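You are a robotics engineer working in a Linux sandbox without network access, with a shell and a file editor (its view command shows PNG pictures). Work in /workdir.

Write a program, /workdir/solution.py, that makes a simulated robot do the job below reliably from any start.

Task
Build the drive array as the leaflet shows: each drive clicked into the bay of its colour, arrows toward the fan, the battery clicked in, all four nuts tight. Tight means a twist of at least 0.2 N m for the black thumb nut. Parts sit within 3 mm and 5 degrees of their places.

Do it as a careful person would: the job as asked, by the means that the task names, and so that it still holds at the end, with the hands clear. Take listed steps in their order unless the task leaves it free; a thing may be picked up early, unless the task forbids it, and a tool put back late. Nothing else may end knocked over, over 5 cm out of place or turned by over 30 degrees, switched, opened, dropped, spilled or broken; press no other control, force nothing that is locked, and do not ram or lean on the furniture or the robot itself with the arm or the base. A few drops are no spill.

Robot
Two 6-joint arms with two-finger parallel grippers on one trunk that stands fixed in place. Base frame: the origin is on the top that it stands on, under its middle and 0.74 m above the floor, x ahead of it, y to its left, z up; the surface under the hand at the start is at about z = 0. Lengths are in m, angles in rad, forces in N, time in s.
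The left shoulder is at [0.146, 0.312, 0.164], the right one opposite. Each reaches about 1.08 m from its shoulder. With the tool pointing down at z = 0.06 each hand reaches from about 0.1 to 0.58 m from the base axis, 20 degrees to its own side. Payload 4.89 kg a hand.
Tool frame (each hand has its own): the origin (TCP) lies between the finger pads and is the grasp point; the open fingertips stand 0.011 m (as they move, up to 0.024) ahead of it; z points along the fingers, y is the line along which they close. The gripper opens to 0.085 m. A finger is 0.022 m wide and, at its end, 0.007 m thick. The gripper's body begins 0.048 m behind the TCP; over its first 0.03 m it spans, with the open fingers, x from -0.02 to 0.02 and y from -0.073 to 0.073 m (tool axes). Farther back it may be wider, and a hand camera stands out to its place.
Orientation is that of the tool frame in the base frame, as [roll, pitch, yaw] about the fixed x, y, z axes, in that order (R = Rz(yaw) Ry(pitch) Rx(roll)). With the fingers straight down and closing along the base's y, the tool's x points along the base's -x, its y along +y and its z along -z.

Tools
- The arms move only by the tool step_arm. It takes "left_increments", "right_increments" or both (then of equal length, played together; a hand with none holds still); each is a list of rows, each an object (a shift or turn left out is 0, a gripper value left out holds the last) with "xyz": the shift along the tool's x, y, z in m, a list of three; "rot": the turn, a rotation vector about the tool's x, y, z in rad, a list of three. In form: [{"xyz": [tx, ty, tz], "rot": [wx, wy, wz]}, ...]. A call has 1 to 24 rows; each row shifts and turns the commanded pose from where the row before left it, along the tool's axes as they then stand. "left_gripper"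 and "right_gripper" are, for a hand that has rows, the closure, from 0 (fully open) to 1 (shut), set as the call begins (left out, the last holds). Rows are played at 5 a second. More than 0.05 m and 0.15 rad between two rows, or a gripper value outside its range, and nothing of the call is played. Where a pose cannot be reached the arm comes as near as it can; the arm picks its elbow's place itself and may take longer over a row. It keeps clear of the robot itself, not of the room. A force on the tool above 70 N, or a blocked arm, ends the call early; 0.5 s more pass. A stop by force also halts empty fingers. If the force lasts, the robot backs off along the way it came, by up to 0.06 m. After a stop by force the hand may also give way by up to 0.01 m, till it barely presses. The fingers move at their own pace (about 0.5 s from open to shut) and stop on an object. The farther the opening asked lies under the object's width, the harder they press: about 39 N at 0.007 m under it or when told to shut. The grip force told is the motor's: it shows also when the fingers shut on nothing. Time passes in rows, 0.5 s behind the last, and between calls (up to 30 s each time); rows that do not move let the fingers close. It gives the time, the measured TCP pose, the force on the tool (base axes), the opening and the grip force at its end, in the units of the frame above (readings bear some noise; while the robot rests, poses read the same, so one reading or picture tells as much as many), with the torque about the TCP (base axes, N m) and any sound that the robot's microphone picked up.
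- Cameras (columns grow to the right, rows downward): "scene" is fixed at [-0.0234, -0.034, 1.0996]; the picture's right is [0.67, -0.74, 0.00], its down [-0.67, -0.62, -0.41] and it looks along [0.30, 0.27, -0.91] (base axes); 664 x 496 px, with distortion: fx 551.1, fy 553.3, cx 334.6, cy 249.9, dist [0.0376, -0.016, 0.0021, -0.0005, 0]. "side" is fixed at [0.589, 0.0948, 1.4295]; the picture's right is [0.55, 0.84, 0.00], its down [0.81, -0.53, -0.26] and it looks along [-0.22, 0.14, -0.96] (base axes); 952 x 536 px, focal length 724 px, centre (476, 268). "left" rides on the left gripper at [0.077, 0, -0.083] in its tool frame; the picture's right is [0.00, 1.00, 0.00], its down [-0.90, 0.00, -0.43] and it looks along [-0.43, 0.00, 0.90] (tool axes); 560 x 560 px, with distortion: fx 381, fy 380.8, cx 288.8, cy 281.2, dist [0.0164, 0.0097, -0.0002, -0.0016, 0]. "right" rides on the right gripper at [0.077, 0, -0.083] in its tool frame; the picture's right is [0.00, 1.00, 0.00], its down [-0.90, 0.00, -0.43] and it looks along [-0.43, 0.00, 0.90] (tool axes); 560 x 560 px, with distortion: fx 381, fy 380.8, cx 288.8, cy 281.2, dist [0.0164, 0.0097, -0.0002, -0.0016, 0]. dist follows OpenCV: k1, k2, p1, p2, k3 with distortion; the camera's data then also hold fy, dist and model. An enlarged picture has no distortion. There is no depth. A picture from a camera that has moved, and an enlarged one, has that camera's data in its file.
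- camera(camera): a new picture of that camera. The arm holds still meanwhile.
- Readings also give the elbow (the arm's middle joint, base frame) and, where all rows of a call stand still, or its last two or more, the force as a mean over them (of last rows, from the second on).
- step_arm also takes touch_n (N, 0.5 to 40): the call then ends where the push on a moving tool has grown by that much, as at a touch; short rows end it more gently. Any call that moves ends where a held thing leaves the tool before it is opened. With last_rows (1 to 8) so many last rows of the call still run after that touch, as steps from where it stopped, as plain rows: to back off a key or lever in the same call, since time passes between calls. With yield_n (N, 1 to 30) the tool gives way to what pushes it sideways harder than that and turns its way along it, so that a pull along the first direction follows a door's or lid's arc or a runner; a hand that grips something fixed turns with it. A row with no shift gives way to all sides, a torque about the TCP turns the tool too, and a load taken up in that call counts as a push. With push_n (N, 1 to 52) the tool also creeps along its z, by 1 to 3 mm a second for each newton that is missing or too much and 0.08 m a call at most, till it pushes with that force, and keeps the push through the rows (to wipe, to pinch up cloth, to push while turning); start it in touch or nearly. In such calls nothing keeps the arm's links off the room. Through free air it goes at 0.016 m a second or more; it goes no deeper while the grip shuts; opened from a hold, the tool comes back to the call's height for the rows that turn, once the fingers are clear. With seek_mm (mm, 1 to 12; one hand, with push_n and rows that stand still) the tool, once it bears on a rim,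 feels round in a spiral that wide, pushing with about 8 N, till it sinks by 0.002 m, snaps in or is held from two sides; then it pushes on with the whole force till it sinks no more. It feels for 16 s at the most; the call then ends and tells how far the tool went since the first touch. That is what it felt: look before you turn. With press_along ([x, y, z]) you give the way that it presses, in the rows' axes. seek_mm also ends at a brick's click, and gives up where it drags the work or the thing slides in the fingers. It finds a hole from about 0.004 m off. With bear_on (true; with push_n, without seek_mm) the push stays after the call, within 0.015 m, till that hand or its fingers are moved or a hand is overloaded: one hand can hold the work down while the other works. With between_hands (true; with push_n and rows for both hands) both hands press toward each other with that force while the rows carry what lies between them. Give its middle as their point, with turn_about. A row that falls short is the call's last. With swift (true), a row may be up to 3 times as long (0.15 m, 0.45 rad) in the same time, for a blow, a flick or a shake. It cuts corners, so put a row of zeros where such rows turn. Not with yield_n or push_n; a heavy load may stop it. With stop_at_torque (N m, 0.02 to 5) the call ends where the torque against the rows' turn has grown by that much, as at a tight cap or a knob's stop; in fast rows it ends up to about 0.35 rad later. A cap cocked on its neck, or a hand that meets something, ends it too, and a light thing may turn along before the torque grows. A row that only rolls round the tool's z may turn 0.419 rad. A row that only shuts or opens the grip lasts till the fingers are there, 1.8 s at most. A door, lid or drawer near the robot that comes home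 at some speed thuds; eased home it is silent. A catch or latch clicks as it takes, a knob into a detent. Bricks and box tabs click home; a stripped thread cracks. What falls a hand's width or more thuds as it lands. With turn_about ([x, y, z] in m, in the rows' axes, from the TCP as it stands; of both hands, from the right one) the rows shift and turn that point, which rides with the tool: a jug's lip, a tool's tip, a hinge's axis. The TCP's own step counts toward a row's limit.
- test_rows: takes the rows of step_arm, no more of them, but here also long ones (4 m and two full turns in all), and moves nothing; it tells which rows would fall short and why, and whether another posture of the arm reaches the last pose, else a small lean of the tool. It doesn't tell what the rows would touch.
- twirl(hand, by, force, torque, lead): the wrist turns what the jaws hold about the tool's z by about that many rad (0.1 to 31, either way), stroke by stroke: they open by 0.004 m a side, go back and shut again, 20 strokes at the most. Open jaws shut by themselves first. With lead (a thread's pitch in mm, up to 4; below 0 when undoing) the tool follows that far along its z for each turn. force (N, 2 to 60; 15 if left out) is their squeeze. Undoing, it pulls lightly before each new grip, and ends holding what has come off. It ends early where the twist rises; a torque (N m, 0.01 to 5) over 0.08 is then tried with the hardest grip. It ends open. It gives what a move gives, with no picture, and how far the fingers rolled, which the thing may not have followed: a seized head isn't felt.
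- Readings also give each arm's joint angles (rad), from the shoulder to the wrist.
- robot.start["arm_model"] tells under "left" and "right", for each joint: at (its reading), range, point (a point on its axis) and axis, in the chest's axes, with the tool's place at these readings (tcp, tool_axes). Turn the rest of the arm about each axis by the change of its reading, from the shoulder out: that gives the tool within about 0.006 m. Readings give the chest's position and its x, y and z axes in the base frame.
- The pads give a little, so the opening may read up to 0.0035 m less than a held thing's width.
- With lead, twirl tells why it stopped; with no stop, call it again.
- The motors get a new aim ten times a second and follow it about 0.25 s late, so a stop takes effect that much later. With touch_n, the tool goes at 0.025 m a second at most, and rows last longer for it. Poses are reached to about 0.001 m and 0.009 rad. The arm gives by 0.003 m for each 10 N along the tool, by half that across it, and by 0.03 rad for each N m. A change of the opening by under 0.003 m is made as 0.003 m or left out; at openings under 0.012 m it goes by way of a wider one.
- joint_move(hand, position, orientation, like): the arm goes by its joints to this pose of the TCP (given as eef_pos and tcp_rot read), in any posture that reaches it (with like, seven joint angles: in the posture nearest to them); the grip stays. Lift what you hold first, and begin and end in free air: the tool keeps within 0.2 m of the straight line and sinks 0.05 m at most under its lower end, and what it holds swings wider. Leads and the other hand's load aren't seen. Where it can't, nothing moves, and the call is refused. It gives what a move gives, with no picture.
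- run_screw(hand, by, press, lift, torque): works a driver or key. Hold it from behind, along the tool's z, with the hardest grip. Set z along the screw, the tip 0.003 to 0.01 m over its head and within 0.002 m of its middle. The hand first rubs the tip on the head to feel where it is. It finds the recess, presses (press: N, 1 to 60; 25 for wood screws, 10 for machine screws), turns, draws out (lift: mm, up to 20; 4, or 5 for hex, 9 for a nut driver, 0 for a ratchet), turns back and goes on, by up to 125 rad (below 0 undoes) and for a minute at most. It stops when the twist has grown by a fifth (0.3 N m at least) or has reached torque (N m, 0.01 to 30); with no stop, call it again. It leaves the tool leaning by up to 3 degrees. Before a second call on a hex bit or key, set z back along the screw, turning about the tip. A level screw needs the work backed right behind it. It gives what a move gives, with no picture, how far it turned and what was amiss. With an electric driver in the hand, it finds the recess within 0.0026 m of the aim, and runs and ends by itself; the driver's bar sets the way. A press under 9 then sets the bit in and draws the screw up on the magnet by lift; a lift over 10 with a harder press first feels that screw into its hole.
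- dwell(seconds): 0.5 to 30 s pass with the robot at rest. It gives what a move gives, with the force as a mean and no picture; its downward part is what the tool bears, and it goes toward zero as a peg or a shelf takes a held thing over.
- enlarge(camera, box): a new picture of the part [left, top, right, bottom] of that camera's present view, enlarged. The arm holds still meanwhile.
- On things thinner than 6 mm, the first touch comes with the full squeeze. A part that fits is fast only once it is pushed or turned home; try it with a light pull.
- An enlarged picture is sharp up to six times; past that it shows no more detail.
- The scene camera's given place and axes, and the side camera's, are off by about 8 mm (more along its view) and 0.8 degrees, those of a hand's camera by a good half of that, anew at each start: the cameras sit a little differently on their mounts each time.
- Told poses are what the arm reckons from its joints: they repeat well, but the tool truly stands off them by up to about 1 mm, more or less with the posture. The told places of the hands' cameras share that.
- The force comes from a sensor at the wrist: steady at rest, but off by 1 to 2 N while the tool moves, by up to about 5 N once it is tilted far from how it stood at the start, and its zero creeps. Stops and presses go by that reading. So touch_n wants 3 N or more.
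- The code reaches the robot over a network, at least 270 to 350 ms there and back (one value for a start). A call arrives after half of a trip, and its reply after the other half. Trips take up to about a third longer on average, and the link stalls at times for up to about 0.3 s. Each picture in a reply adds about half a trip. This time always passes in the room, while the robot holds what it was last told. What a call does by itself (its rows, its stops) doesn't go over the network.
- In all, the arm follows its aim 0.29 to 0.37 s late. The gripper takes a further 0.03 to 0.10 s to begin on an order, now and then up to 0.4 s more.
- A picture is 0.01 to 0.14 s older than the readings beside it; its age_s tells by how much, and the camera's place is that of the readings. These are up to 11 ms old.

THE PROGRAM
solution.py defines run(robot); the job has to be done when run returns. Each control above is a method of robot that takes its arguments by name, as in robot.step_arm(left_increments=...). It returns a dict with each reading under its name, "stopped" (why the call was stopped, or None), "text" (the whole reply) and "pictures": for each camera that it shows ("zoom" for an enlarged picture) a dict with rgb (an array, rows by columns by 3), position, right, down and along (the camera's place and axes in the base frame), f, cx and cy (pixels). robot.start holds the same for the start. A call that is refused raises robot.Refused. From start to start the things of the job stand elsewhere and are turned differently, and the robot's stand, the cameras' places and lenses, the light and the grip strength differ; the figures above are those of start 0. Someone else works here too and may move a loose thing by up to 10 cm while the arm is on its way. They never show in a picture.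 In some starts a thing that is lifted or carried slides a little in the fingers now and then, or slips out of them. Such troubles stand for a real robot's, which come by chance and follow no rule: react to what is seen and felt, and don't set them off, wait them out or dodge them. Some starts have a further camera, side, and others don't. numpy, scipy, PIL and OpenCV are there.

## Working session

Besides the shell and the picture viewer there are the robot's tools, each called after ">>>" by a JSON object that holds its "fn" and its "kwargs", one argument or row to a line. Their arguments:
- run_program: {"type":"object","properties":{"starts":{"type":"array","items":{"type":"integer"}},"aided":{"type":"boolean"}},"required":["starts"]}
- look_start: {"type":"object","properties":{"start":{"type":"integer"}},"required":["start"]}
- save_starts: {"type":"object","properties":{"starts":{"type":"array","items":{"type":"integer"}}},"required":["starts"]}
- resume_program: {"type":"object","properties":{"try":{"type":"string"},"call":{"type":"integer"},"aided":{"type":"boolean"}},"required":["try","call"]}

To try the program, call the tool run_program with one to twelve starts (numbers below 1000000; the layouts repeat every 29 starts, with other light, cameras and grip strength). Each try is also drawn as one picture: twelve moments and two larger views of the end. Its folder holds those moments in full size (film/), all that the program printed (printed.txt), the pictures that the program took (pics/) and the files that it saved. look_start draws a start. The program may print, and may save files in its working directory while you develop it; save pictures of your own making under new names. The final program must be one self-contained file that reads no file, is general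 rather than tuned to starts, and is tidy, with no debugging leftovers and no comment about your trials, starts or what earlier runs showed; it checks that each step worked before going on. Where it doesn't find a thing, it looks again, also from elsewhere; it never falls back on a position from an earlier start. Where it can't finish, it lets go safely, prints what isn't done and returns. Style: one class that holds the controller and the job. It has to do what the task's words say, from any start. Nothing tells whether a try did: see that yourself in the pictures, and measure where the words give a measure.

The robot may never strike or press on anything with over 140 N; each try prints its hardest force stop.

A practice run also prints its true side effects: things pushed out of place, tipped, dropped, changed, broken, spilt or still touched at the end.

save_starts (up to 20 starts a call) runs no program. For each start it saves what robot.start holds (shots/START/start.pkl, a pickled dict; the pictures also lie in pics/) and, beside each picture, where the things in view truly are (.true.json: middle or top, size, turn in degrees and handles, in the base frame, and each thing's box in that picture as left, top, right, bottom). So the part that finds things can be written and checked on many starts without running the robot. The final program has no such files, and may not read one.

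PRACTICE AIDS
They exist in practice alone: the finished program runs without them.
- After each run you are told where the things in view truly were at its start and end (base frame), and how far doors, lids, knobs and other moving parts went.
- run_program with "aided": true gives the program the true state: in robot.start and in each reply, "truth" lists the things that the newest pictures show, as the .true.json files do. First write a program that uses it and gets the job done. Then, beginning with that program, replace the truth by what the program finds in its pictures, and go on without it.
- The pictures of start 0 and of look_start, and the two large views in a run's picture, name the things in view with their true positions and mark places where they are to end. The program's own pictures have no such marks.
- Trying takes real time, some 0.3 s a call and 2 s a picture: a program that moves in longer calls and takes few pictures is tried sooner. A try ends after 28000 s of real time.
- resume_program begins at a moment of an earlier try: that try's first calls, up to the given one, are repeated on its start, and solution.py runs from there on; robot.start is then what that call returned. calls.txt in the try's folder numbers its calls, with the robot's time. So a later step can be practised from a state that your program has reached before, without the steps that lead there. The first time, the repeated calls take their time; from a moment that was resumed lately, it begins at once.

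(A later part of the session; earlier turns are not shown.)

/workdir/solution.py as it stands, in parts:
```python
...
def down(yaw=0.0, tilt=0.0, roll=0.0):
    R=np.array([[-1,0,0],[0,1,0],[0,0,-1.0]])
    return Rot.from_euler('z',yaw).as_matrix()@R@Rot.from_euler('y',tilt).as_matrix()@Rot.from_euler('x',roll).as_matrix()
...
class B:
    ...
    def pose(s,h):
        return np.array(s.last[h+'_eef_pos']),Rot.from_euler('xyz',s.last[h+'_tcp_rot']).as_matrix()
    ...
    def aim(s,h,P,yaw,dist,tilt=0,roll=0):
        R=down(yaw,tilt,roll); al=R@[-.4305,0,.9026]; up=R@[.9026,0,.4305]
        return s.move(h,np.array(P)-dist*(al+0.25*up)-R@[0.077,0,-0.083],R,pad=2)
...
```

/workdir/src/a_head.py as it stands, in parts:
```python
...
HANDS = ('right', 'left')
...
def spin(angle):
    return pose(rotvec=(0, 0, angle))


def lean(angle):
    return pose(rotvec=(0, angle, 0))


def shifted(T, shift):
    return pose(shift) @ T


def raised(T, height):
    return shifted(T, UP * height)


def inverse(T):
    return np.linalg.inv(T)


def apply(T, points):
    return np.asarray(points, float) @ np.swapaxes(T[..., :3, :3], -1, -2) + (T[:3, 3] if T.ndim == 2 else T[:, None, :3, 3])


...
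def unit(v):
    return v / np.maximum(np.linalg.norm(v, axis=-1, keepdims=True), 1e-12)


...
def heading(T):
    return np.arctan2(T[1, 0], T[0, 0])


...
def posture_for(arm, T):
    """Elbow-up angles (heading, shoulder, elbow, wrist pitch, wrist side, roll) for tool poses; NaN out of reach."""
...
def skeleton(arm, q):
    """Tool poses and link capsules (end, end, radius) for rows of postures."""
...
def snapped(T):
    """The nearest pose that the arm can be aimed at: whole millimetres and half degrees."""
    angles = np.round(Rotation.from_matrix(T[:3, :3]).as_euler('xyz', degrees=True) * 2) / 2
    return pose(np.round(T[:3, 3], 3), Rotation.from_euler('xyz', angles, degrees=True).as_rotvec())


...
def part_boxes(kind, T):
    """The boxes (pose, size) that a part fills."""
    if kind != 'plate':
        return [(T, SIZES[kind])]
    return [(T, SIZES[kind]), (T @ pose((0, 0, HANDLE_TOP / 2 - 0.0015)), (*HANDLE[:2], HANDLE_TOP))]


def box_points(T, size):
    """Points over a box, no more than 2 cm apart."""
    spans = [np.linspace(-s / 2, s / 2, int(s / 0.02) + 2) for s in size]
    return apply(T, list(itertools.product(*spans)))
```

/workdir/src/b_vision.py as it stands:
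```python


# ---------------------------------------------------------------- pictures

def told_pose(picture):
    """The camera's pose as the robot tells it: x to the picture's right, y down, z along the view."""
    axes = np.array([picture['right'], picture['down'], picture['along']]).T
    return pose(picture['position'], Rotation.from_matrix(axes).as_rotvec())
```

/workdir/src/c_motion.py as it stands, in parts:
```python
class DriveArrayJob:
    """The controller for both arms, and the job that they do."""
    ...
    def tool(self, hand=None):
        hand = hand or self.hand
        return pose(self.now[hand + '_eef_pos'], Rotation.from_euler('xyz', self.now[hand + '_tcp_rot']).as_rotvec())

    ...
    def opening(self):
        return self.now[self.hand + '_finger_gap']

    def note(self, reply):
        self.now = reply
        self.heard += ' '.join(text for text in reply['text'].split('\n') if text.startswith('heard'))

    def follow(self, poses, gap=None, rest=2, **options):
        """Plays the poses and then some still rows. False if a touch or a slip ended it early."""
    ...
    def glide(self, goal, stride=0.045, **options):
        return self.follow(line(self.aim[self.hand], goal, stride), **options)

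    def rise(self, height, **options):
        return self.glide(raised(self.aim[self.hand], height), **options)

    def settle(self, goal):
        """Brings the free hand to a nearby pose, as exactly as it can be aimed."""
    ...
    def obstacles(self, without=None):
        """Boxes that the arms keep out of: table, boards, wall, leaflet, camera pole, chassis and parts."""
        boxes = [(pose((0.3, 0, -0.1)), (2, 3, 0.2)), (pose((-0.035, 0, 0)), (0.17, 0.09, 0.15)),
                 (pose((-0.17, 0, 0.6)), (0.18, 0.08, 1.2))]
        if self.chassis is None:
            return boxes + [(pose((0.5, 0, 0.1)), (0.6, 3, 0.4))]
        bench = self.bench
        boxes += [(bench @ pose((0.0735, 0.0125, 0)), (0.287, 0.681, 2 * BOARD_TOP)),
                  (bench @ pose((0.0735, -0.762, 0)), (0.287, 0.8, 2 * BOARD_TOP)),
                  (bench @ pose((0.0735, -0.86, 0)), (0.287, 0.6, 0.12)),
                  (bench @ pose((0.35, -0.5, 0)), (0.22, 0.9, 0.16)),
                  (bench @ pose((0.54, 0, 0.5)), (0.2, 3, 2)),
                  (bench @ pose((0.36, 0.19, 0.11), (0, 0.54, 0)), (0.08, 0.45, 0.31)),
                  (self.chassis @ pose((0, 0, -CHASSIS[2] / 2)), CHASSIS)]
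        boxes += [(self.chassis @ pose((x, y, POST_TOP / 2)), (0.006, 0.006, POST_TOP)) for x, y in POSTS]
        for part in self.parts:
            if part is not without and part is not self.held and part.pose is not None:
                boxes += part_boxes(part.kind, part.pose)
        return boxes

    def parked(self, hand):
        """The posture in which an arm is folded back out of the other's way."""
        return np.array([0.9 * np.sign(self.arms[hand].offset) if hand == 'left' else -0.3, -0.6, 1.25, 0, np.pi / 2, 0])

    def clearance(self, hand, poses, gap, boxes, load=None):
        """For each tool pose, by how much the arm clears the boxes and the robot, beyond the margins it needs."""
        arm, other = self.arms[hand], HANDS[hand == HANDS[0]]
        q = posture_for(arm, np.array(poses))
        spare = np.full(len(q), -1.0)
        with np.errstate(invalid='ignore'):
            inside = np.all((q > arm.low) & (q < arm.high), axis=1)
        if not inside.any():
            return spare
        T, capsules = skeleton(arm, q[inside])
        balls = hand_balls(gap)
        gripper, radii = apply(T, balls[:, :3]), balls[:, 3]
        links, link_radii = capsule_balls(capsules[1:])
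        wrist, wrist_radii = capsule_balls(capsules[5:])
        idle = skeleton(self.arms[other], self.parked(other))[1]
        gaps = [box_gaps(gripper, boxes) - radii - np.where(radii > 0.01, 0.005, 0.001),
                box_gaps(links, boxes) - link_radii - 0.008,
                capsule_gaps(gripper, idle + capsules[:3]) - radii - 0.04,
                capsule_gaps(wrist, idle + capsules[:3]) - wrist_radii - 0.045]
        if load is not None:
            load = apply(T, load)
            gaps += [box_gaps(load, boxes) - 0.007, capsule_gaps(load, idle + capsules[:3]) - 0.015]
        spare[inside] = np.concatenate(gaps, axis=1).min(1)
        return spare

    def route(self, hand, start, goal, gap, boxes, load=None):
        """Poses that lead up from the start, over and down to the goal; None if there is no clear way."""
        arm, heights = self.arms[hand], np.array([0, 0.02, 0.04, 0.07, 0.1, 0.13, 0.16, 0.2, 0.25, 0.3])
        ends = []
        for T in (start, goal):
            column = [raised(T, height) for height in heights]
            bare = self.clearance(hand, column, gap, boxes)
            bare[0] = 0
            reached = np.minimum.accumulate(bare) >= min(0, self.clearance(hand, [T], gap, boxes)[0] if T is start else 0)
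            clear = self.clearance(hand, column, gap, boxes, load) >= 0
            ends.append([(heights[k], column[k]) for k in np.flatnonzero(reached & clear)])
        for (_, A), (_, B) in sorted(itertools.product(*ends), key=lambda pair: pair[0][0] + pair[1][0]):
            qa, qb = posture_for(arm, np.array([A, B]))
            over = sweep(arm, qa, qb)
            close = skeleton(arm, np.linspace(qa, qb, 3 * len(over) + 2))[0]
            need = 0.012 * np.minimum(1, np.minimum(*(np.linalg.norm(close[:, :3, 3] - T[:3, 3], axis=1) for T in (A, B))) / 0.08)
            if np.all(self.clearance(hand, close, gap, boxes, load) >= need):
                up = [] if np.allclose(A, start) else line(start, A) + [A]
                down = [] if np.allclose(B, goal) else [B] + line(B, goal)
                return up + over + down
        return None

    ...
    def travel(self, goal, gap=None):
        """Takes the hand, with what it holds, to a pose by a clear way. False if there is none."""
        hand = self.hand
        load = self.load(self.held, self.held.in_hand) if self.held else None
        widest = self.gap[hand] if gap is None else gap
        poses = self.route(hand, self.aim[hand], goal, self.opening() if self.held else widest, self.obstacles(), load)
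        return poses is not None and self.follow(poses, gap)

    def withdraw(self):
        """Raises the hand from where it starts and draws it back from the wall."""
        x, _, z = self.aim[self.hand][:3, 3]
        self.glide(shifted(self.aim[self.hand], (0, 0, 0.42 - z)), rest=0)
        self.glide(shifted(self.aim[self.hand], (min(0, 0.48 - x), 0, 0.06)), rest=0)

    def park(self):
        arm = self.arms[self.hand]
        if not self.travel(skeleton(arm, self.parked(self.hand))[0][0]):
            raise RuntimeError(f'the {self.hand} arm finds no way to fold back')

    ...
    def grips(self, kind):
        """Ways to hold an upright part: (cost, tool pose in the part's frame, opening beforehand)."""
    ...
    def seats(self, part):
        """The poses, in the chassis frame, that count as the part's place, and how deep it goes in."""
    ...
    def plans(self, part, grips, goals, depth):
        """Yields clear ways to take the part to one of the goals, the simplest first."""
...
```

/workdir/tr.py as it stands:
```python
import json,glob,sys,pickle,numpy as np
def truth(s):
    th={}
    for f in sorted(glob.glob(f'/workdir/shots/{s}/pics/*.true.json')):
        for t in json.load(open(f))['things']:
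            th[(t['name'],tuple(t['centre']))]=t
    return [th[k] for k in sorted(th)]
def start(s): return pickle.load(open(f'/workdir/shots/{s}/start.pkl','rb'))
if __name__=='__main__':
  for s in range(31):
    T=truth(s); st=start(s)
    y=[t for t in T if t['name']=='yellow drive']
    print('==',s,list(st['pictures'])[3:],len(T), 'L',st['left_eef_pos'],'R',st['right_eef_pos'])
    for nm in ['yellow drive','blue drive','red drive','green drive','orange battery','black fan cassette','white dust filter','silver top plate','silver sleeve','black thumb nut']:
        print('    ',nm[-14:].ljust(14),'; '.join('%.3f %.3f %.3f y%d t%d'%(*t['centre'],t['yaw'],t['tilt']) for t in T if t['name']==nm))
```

```bash
cd /workdir; df -h . | tail -1; cat runs/007_start1/pics/018_zoom.json; echo; cat runs/007_start1/pics/017_right.json; echo; python -c "
from tr import *
print({k:v for k,v in start(1)['pictures']['right'].items() if k!='rgb'})
for s in range(0,29,4):
  p=start(s)['pictures']['right']; print(p['f'],p['cx'],p['cy'],p['rgb'].shape,p['dist'])"; grep -A3 -i "seek" runs/007_start1/log.txt | cut -c1-330 | head; head -20 runs/007_start1/calls.txt | cut -c1-150
```

```text
/dev/vda        252G  2.0G   80G   3% /
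{"position": [0.3045, 0.2002, 0.2078], "right": [0.0028, -1.0, 0.0003], "down": [-0.9021, -0.0025, 0.4314], "along": [-0.4314, -0.0015, -0.9021], "f": 1856.7, "cx": 300.5, "cy": 585.0, "age_s": 0.026}
{"position": [0.3045, 0.2002, 0.2078], "right": [0.0028, -1.0, 0.0002], "down": [-0.9021, -0.0025, 0.4314], "along": [-0.4314, -0.0015, -0.9022], "f": 381.0, "cx": 288.8, "cy": 281.2, "fy": 380.8, "dist": [0.0164, 0.0097, -0.0002, -0.0016, 0], "model": "radial", "age_s": 0.024}
{'position': array([ 0.526 , -0.3386,  0.3613]), 'right': array([-0.004 ,  1.    , -0.0016]), 'down': array([0.9025, 0.0044, 0.4308]), 'along': array([ 4.308e-01,  3.000e-04, -9.025e-01]), 'f': 381.0, 'cx': 288.8, 'cy': 281.2, 'fy': 380.8, 'dist': array([ 0.0164,  0.0097, -0.0002, -0.0016,  0.    ]), 'model': 'radial', 'age_s': 0.019}
381.0 288.8 281.2 (560, 560, 3) [ 0.0164  0.0097 -0.0002 -0.0016  0.    ]
381.0 288.8 281.2 (560, 560, 3) [ 0.0164  0.0097 -0.0002 -0.0016  0.    ]
381.0 288.8 281.2 (560, 560, 3) [ 0.0164  0.0097 -0.0002 -0.0016  0.    ]
381.0 288.8 281.2 (560, 560, 3) [ 0.0164  0.0097 -0.0002 -0.0016  0.    ]
381.0 288.8 281.2 (560, 560, 3) [ 0.0164  0.0097 -0.0002 -0.0016  0.    ]
381.0 288.8 281.2 (560, 560, 3) [ 0.0164  0.0097 -0.0002 -0.0016  0.    ]
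381.0 288.8 281.2 (560, 560, 3) [ 0.0164  0.0097 -0.0002 -0.0016  0.    ]
381.0 288.8 281.2 (560, 560, 3) [ 0.0164  0.0097 -0.0002 -0.0016  0.    ]
seek right t 84.8 [0.2279, 0.1311, 0.1284] [3.14, -0.007, 0.007] F [1.4, 0.2, 6.6] gap 0.0127 40.6 ['the right tool went since the first touch: [0.0, 0.0001, -0.0005]']
STOP stopped in row 3 (right hand): the force on the tool changed by as much as was asked; the commanded pose now lies on the row's line, as far along as the tool got
 right t 86.2 [0.2274, 0.1308, 0.1285] [3.141, -0.012, 0.007] F [1.3, -0.1, 0.6] gap 0.0127 40.3 ["stopped in row 3 (right hand): the force on the tool changed by as much as was asked; the commanded pose now lies on the row's line, as far along as the tool got"]
 right t 87.8 [0.2275, 0.1309, 0.1284] [3.14, -0.01, 0.007] F [1.7, -0.1, 4.0] gap 0.0127 40.7 []
1 2.5 s step_arm
2 4.6 s step_arm
3 8.0 s step_arm
4 11.6 s step_arm
5 15.5 s step_arm
6 17.5 s step_arm
7 19.9 s step_arm
8 21.7 s step_arm
9 22.1 s camera
10 24.0 s step_arm
11 28.0 s step_arm
12 30.1 s step_arm
13 30.5 s camera
14 31.0 s enlarge
15 33.5 s step_arm
16 35.1 s step_arm
17 36.7 s step_arm
18 38.2 s step_arm
19 39.9 s step_arm
20 41.5 s step_arm
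```

```bash
cd /workdir; cat > src/d_look.py <<'E'

    # ------------------------------------------------------------ looking

    def view(self, point, distance, yaw, tilt, roll=0.0):
        """The tool pose from which the camera sees a point, clear of the fingers; tilt 0 looks straight down."""
        mount = self.mount[self.hand]
        turned = spin(yaw) @ DOWN @ lean(np.arcsin(-mount[0, 2]) - tilt) @ pose(rotvec=(roll, 0, 0))
        return shifted(turned, point - apply(turned @ mount, unit(np.array([0, -0.15, 1])) * distance))

    def go_and_see(self, views):
        """Takes the camera to the first of the views that it can get to."""
        spare = self.clearance(self.hand, views, self.gap[self.hand], self.obstacles())
        return any(self.travel(views[k]) for k in np.flatnonzero(spare > 0.004)[:6])

    def photo(self, points=None):
        """A picture from the working hand; an enlarged one round the points, if any are given."""
        hand = self.hand
        if points is None:
            reply = self.robot.camera(camera=hand)
        else:
            lens = self.lens[hand]
            seen = apply(inverse(self.tool() @ self.mount[hand] @ self.correction.get(hand, np.eye(4))), points)
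            pixels = lens['f'] * seen[:, :2] / seen[:, 2:] + (lens['cx'], lens['cy'])
            extent = np.array(lens['rgb'].shape[1::-1])
            half = np.clip(np.ptp(pixels, axis=0).max() / 2, extent.min() / 12, extent.min() / 2)
            middle = np.clip((pixels.min(0) + pixels.max(0)) / 2, half, extent - half)
            reply = self.robot.enlarge(camera=hand, box=[int(v) for v in (*(middle - half), *(middle + half))])
        self.last_reply = reply
        return next(iter(reply['pictures'].values()))

    def label_area(self):
        return apply(self.chassis, [(x, y, 0) for x in (-0.07, 0.07) for y in (-0.045, 0.095)])

    def calibration_pictures(self):
        arm, middle, pictures = self.arms[self.hand], self.label_area().mean(0), []
        facing = np.arctan2(*(middle - arm.base)[1::-1])
        for yaw, tilt, roll, distance in ((-1.5, 0.3, 0, 0.3), (-0.7, 0.1, 0.3, 0.27), (0, 0.55, 0, 0.3), (0, 0, -0.3, 0.27),
                                          (0.8, 0.3, 0, 0.36), (1.5, 0.2, 0, 0.27)):
            if self.go_and_see([self.view(middle, distance + back, facing + yaw, t, r) for back in (0, 0.06)
                                for t, r in ((tilt, roll), (0.45, 0), (0.1, 0))]):
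                pictures.append(self.photo(self.label_area()))
        return pictures

    def survey_pictures(self):
        arm, pictures = self.arms[self.hand], []
        stops = [(0.13, y) for y in (0.27, 0.09, -0.09, -0.27, -0.42)] + [(-0.1, y) for y in (-0.42, -0.27, -0.09, 0.09, 0.27)]
        for x, y in stops:
            point = apply(self.bench, (x, y, 0))
            facing = np.arctan2(*(point - arm.base)[1::-1])
            if self.go_and_see([self.view(point, 0.45, facing + turn, tilt) for tilt in (0.1, 0.3, 0.5, 0.7, -0.15)
                                for turn in (0, 1.57, -1.57, 2.6)]):
                pictures.append(self.photo())
        return pictures
E
cat > src/dev_log.py <<'E'


import pickle, time, traceback
LOG = open('log.txt', 'w')
def log(*a): print(*a, file=LOG, flush=True)
def fmt(v, k=1, d=1): return '[' + ' '.join('%.*f' % (d, x * k) for x in v) + ']'
class Spy:
    def __init__(s, robot):
        s.r = robot; s.start = robot.start; s.Refused = robot.Refused; s.n = 0; s.job = None; s.index = []; s.tag = ''; s.clock = 0
    def __getattr__(s, name):
        def call(**k):
            r = getattr(s.r, name)(**k); s.n += 1; j = s.job; h = j.hand
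            if name in ('camera', 'enlarge'):
                s.index.append(dict(n=s.n, name=name, tag=s.tag, hand=h, tool=j.tool(), gap=j.opening(), truth=r.get('truth')))
                log(s.n, 'pic', s.tag)
            elif name == 'test_rows':
                if 'fall short' in r['text']: log(s.n, 'TEST', r['text'][:300])
            else:
                ex = [l for l in r['text'].split('\n') if not l.startswith(('left_', 'right_', 'chest', 'clock', 'left joints', 'right joints', 'head pan'))]
                ex = ' | '.join(ex).replace('the force on the tool changed by as much as was asked; the commanded pose now lies on the row\'s line, as far along as the tool got', 'TOUCH')
                o = ' '.join(f'{a}={np.round(b, 2)}' for a, b in k.items() if not a.endswith('increments') and a != 'hand')
                s.clock = r['clock']
                log(s.n, name[:4], h[0].upper(), '%.0fs' % r['clock'], fmt(r[h + '_eef_pos'], 1000), fmt(np.array(r[h + '_tcp_rot']) % (2 * np.pi) - [np.pi, 0, 0] - 2 * np.pi * (np.array(r[h + '_tcp_rot']) < 0) * [0, 1, 1], 57.296),
                    'F', fmt(r.get(h + '_mean force', r[h + '_force'])), 'M', fmt(r[h + '_torque'], 1000, 0), 'g%.1f' % (r[h + '_finger_gap'] * 1000), o.replace(h + '_gripper', 'c'), ex)
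            return r
        return call
    def save(s): pickle.dump(s.index, open('index.pkl', 'wb'))
E
cat > src/dev_aided.py <<'E'


KIND={'yellow drive':'yellow','blue drive':'blue','red drive':'red','green drive':'green','orange battery':'battery','black fan cassette':'fan','white dust filter':'filter','silver top plate':'plate','silver sleeve':'sleeve','black thumb nut':'nut'}
def tpose(t):
    k=KIND[t['name']]; c=np.array(t['centre'])
    if k=='plate': c[2]-=0.0185
    return pose(c)@spin(np.radians(t['yaw'])+np.pi/2)
class Aided(DriveArrayJob):
    def calibrate(s):
        s.robot.tag='cal'; s.calibration_pictures(); s.correction[s.hand]=np.eye(4)
    def update(s,p):
        c=[t for t in s.last_reply['truth'] if KIND.get(t['name'])==p.kind]
        if not c: return False
        t=min(c,key=lambda t:np.linalg.norm(tpose(t)[:3,3]-p.pose[:3,3]))
        d=tpose(t)[:3,3]-p.pose[:3,3]
        if np.linalg.norm(d)>0.003: log('MOVED',p.kind,fmt(d,1000),t['yaw'],t['tilt'])
        p.pose=tpose(t); p.tilt=t['tilt']; return np.linalg.norm(d)<0.003
    def inhand(s,p,tag):
        s.robot.tag=tag+' '+p.kind; s.photo()
        c=[t for t in s.last_reply['truth'] if KIND.get(t['name'])==p.kind]; E=s.tool()@p.in_hand
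        if not c: log('INHAND unseen'); return
        t=min(c,key=lambda t:np.linalg.norm(tpose(t)[:3,3]-E[:3,3])); d=tpose(t)[:3,3]-E[:3,3]
        log('INHAND' if np.linalg.norm(d)<0.002 and t['tilt']<2 else 'SLID',tag,p.kind,fmt(d,1000),t['yaw'],t['tilt'])
    def around(s,p,m=0.012):
        return np.concatenate([box_points(T,np.array(z)+2*m) for T,z in part_boxes(p.kind,p.pose)])
    def one(s,p,rng):
        log('=====',p.kind,fmt(p.pose[:3,3],1000),p.tilt)
        goals,depth=s.seats(p); goals=[s.chassis@g for g in goals]
        for attempt in range(3):
            w=next(s.plans(p,s.grips(p.kind),goals,depth),None) if p.tilt<5 else None
            if w is None:
                log('NOPLAN'); s.robot.tag='odd '+p.kind
                c=p.pose[:3,3]; f=np.arctan2(*(c-s.arms[s.hand].base)[1::-1])
                for yaw in (-1.5,0,1.5):
                    if s.go_and_see([s.view(c,d,f+yaw+e,t) for d in (0.22,0.3) for t in (0.45,0.2,0.7) for e in (0,0.5,-0.5)]): s.photo(s.around(p))
                return
            s.use(w.hand); take=p.pose@w.grip; s.robot.tag='look '+p.kind
            top=p.pose[:3,3]+UP*(SIZES[p.kind][2]/2 if p.kind!='plate' else 0); yaw=heading(take@DOWN); d=0.32 if p.kind=='plate' else 0.2
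            s.follow([],OPEN,rest=0) if s.gap[s.hand]!=OPEN else None
            ok=True
            for tl,rl in ((-0.1,0.3),(0.45,0)):
                if s.go_and_see([s.view(top,d+b,yaw,t,r) for b in (0,0.05,0.1) for t,r in ((tl,rl),(tl,-rl),(tl+0.2,rl),(tl+0.2,-rl),(tl-0.2,0))]):
                    s.photo(s.around(p)); ok=s.update(p) and ok
            if ok: break
        take=p.pose@w.grip
        if not s.travel(raised(take,0.04),w.gap): log('NOTRAVEL'); return
        s.settle(raised(take,0.04))
        if not s.glide(snapped(take),touch_n=6,rest=1): log('BLOCKED'); s.rise(0.05); return
        s.follow([],0,rest=3); p.in_hand=inverse(w.grip); s.held=p
        d=inverse(s.tool())@p.pose; p.in_hand=shifted(p.in_hand,(d[:3,3]-p.in_hand[:3,3])*[1,0,1])
        s.inhand(p,'grasp'); s.rise(0.03); s.inhand(p,'lift')
        off=rng.normal(0,0.0013,3)*[1,1,0]*(rng.random()<0.5)
        put=shifted(w.goal@inverse(p.in_hand),off); over=raised(put,depth+0.006); log('OFF',fmt(off,1000),'home',fmt(put[:3,3],1000))
        ok=s.travel(over)
        if s.opening()<0.005 or not ok:
            log('LOST',ok); s.held=None; s.robot.tag='lost'; s.photo(); s.follow([],OPEN); s.go_and_see([s.view(s.tool()[:3,3]*[1,1,0],0.4,heading(s.tool()@DOWN),t) for t in (0.3,0.1,0.5)]); s.photo(); s.update(p); return
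        s.settle(over); s.inhand(p,'over'); s.robot.tag='foot '+p.kind
        s.photo(box_points(raised(w.goal,depth-SIZES[p.kind][2]/2),(SIZES[p.kind][0]+0.03,SIZES[p.kind][1]+0.03,0.02)))
        s.heard=''
        if not s.rise(-0.011,stride=0.002,touch_n=4) and s.tool()[2,3]>put[2,3]+depth-0.003:
            s.follow([],rest=3); s.rise(-0.001,rest=3)
            s.note(s.robot.step_arm(**{s.hand+'_increments':[{}]*3},push_n=9,seek_mm=4,press_along=(-s.tool()[2,:3]).tolist())); s.aim[s.hand]=snapped(s.tool())
            log('SEEK',fmt(s.tool()[:3,3]-put[:3,3]+off,1000)); s.inhand(p,'sought')
        if p.kind in ('battery',)+DRIVES:
            s.rise(put[2,3]-0.011-s.aim[s.hand][2,3],stride=0.003,touch_n=30,rest=3); log('PUSH',s.heard,fmt(s.tool()[:3,3]-put[:3,3],1000))
            s.rise(s.tool()[2,3]-s.aim[s.hand][2,3]+0.0,rest=3)
            s.rise(0.001,rest=3)
        else:
            s.rise(put[2,3]-0.003-s.aim[s.hand][2,3],stride=0.004,touch_n=6,rest=3); log('DOWN',fmt(s.tool()[:3,3]-put[:3,3],1000))
        s.inhand(p,'in')
        if p.kind=='nut':
            s.note(s.robot.twirl(hand=s.hand,by=5,lead=1.0,torque=0.3)); s.aim[s.hand]=snapped(s.tool())
        s.follow([],min(w.gap,s.opening()+0.008) if p.kind!='nut' else 0.04); s.held=None; p.pose=w.goal
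        s.rise(0.045); s.robot.tag='done '+p.kind; s.photo(); s.update(p)
    def work(s):
        T=s.robot.start['truth']; rng=np.random.default_rng(int(s.now['left_eef_pos'][0]*1e4))
        s.hand='right'; s.withdraw(); s.hand='left'; s.withdraw(); s.park(); s.hand='right'
        s.go_and_see([s.view(np.array([0.26,0.14,0.04]),0.55,1.2,t) for t in (0.2,0.4)]); s.robot.tag='first'; s.photo()
        T={(t['name'],tuple(t['centre'])):t for t in T+s.last_reply['truth'] if t['name'] in KIND}
        g=[t for t in T.values() if t['name']=='white dust filter'][0]['centre']
        s.bench=pose((np.round((g[0]-.1475-.0275)/.05)*.05+.0275,g[1]+.255,0)); s.chassis=raised(s.bench,DECK)
        mk=lambda T:[Record(kind=KIND[t['name']],pose=tpose(t),tilt=t['tilt']) for t in T.values()]
        s.parts=mk(T); s.calibrate(); s.robot.tag='survey'; s.survey_pictures()
        for i in s.robot.index:
            for t in i['truth']:
                if t['name'] in KIND and not any(t['name']==k[0] and np.linalg.norm(np.subtract(t['centre'],k[1]))<0.004 for k in T): T[(t['name'],tuple(t['centre']))]=t; log('NEW',t)
        s.parts=mk(T); log(len(s.parts),'parts')
        for k in ['battery','yellow','blue','red','green','fan','filter','sleeve','plate','nut']:
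            for i,p in enumerate([p for p in s.parts if p.kind==k][:4]):
                p.post=POSTS[i]; s.one(p,rng); s.robot.save()
def run(robot):
    spy=Spy(robot); j=Aided(spy); spy.job=j
    try: j.work()
    except Exception: log(traceback.format_exc()); print('EXC',traceback.format_exc()[-300:])
    spy.save(); log('cpu',time.process_time())
E
cat src/{a_head,b_vision,c_motion,d_look,dev_log,dev_aided}.py > solution.py
cat > fake.py <<'E'
# kinematic stand-in for the robot, for catching plain errors offline
import numpy as np
from scipy.spatial.transform import Rotation as Rot
from tr import start,truth
class Fake:
    class Refused(Exception): pass
    def __init__(s,n):
        s.start=dict(start(n)); s.truth=truth(n); s.start['truth']=s.truth; s.now=dict(s.start); s.t=0
    def step_arm(s,**k):
        h='left' if 'left_increments' in k else 'right'; s.now=dict(s.now)
        p=np.array(s.now[h+'_eef_pos']); R=Rot.from_euler('xyz',s.now[h+'_tcp_rot']); rows=k[h+'_increments']; assert 1<=len(rows)<=24
        for r in rows:
            x=np.array(r.get('xyz',[0,0,0.])); w=np.array(r.get('rot',[0,0,0.])); assert np.linalg.norm(x)<=.05 and np.linalg.norm(w)<=.15,r
            p=p+R.apply(x); R=R*Rot.from_rotvec(w)
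        s.t+=len(rows)*.2+.9; s.now.update({h+'_eef_pos':p.tolist(),h+'_tcp_rot':R.as_euler('xyz').tolist(),'clock':s.t,'text':'','stopped':None})
        if h+'_gripper' in k: s.now[h+'_finger_gap']=max(.013,.085*(1-k[h+'_gripper']))
        return s.now
    def twirl(s,**k): return s.now
    def test_rows(s,**k): return {'text':''}
    def camera(s,camera): return {'pictures':{camera:s.start['pictures'][camera]},'truth':s.truth}
    def enlarge(s,camera,box): return s.camera(camera)
E
mkdir -p tmp; cd tmp; for s in 0 1; do PYTHONPATH=.. python -c "
import solution,fake
solution.run(fake.Fake($s))"; grep -c pic log.txt; grep -E "NO|LOST|cpu|Error" log.txt; tail -4 log.txt | cut -c1-100; done
```

```text
Traceback (most recent call last):
  File "<string>", line 2, in <module>
    import solution,fake
  File "/workdir/solution.py", line 5, in <module>
    import cv2
ModuleNotFoundError: No module named 'cv2'
grep: log.txt: No such file or directory
grep: log.txt: No such file or directory
tail: cannot open 'log.txt' for reading: No such file or directory
Traceback (most recent call last):
  File "<string>", line 2, in <module>
    import solution,fake
  File "/workdir/solution.py", line 5, in <module>
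    import cv2
ModuleNotFoundError: No module named 'cv2'
grep: log.txt: No such file or directory
grep: log.txt: No such file or directory
tail: cannot open 'log.txt' for reading: No such file or directory
```

```bash
cd /workdir; echo $PYTHONPATH; cat > fk.sh <<'E'
cd /workdir/tmp; for s in "$@"; do python -c "
import sys; sys.path.insert(0,'..')
import solution,fake
solution.run(fake.Fake($s))"; grep -c pic log.txt; grep -E "NO|LOST|cpu|Error" log.txt; tail -4 log.txt | cut -c1-100; done
E
bash fk.sh 0 1
```

```text
EXC left'; s.withdraw(); s.park(); s.hand='right'
                                                               ~~~~~~^^
  File "/workdir/tmp/../solution.py", line 410, in park
    raise RuntimeError(f'the {self.hand} arm finds no way to fold back')
RuntimeError: the left arm finds no way to fold back

0
    raise RuntimeError(f'the {self.hand} arm finds no way to fold back')
RuntimeError: the left arm finds no way to fold back
cpu 0.834102564
    raise RuntimeError(f'the {self.hand} arm finds no way to fold back')
RuntimeError: the left arm finds no way to fold back

cpu 0.834102564
139
NOPLAN
cpu 20.863122942
384 pic odd nut
385 step R 516s [418.4 -216.6 144.3] [0.0 0.3 -66.1] F [0.0 0.0 0.0] M [0 0 0] g40.0  
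386 pic odd nut
cpu 20.863122942
```

```bash
cd /workdir; python - <<'E'
import re
s=open('src/c_motion.py').read()
s=s.replace("(pose((0.5, 0, 0.1)), (0.6, 3, 0.4))","(pose((0.6, 0, 0.1)), (0.6, 3, 0.4))")
s=s.replace("""        idle = skeleton(self.arms[other], self.parked(other))[1]
""","""        resting = posture_for(self.arms[other], self.aim[other]) if hand == self.hand else self.parked(other)
        idle = skeleton(self.arms[other], resting)[1]
""")
open('src/c_motion.py','w').write(s)
E
cat src/{a_head,b_vision,c_motion,d_look,dev_log,dev_aided}.py > solution.py; bash fk.sh 0 21 15 13 22; python - <<'E'
exec(open('/workdir/src/a_head.py').read()); exec(open('/workdir/src/b_vision.py').read()); exec(open('/workdir/src/c_motion.py').read())
from tr import *
np.set_printoptions(precision=2,suppress=True)
j=DriveArrayJob(Record(start=start(0)))
for h in HANDS:
    T,c=skeleton(j.arms[h],j.parked(h)); print(h,T[0][:3,3],[x[1][0] for x in c])
E
```

```text
134
NOTRAVEL
NOPLAN
NOPLAN
cpu 20.274850477
351 pic odd nut
352 step R 493s [451.8 -113.0 142.0] [0.0 0.3 -57.4] F [0.0 0.0 0.0] M [0 0 0] g40.0  
353 pic odd nut
cpu 20.274850477
146
NOPLAN
cpu 24.62509215
390 step R 534s [328.1 117.8 202.4] [-0.0 0.0 -135.0] F [0.0 0.0 0.0] M [0 0 0] g40.0  
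391 pic done nut
MOVED nut [-182.5 -62.0 -134.0] -72.0 0
cpu 24.62509215
140
NOPLAN
cpu 21.044747511
378 step R 506s [278.3 17.9 202.9] [-0.0 -0.0 -90.0] F [0.0 0.0 0.0] M [0 0 0] g40.0  
379 pic done nut
MOVED nut [-147.5 -110.0 -127.0] -73.0 135
cpu 21.044747511
125
NOPLAN
NOPLAN
NOPLAN
NOPLAN
cpu 18.977049726
324 pic odd nut
325 step R 456s [347.7 -257.0 137.8] [-0.0 0.3 -66.6] F [0.0 0.0 0.0] M [0 0 0] g40.0  
326 pic odd nut
cpu 18.977049726
141
NOPLAN
NOPLAN
cpu 20.506188805
375 pic odd nut
376 step L 531s [474.4 -119.8 145.6] [0.1 0.5 -147.6] F [0.0 0.0 0.0] M [0 0 0] g40.0  
377 pic odd nut
cpu 20.506188805
right [ 0.19 -0.32  0.58] [array([ 0.06, -0.42,  0.18]), array([ 0.11, -0.27,  0.16]), array([-0.13, -0.22,  0.51]), array([-0.13, -0.21,  0.51]), array([ 0.06, -0.42,  0.83]), array([ 0.1 , -0.29,  0.83]), array([ 0.19, -0.32,  0.83]), array([ 0.19, -0.32,  0.68])]
left [0.02 0.26 0.58] [array([0.06, 0.42, 0.18]), array([-0.06,  0.32,  0.16]), array([-0.2 ,  0.52,  0.51]), array([-0.2 ,  0.52,  0.51]), array([0.06, 0.42, 0.83]), array([-0.05,  0.34,  0.83]), array([0.02, 0.26, 0.83]), array([0.02, 0.26, 0.68])]
```

```bash
cd /workdir; bash fk.sh 0 >/dev/null; grep -B12 NOTRAVEL tmp/log.txt | cut -c1-120
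```

```text
310 pic in plate
SLID in plate [150.5 0.3 -119.3] -90.0 0
311 step R 434s [277.5 239.6 172.0] [0.0 0.0 -90.0] F [0.0 0.0 0.0] M [0 0 0] g21.0 c=0.75 
312 step R 435s [277.5 239.6 217.0] [0.0 0.0 -90.0] F [0.0 0.0 0.0] M [0 0 0] g21.0  
313 pic done plate
MOVED plate [150.5 0.0 -122.0] -90.0 0
===== nut [74.0 229.0 8.0] 0
314 step R 436s [277.5 239.6 217.0] [0.0 0.0 -90.0] F [0.0 0.0 0.0] M [0 0 0] g85.0 c=0.0 
315 step R 438s [139.2 259.3 155.3] [-17.2 -19.8 -114.0] F [0.0 0.0 0.0] M [0 0 0] g85.0  
316 pic look nut
317 step R 441s [63.7 203.1 170.2] [-0.0 11.7 -114.0] F [0.0 0.0 0.0] M [0 0 0] g85.0  
318 pic look nut
NOTRAVEL
```

```bash
cd /workdir; python - <<'E'
s=open('src/c_motion.py').read()
s=s.replace("""        for (_, A), (_, B) in sorted(itertools.product(*ends), key=lambda pair: pair[0][0] + pair[1][0]):
""","""        pairs = sorted(itertools.product(*ends), key=lambda pair: pair[0][0] + pair[1][0])
        for margin, ((_, A), (_, B)) in itertools.product((0.012, 0), pairs):
""").replace("need = 0.012 * np","need = margin * np")
open('src/c_motion.py','w').write(s)
E
cat src/{a_head,b_vision,c_motion,d_look,dev_log,dev_aided}.py > solution.py; bash fk.sh 0 | head -5
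```

```text
140
NOPLAN
NOPLAN
cpu 20.200746604
371 pic odd nut
```

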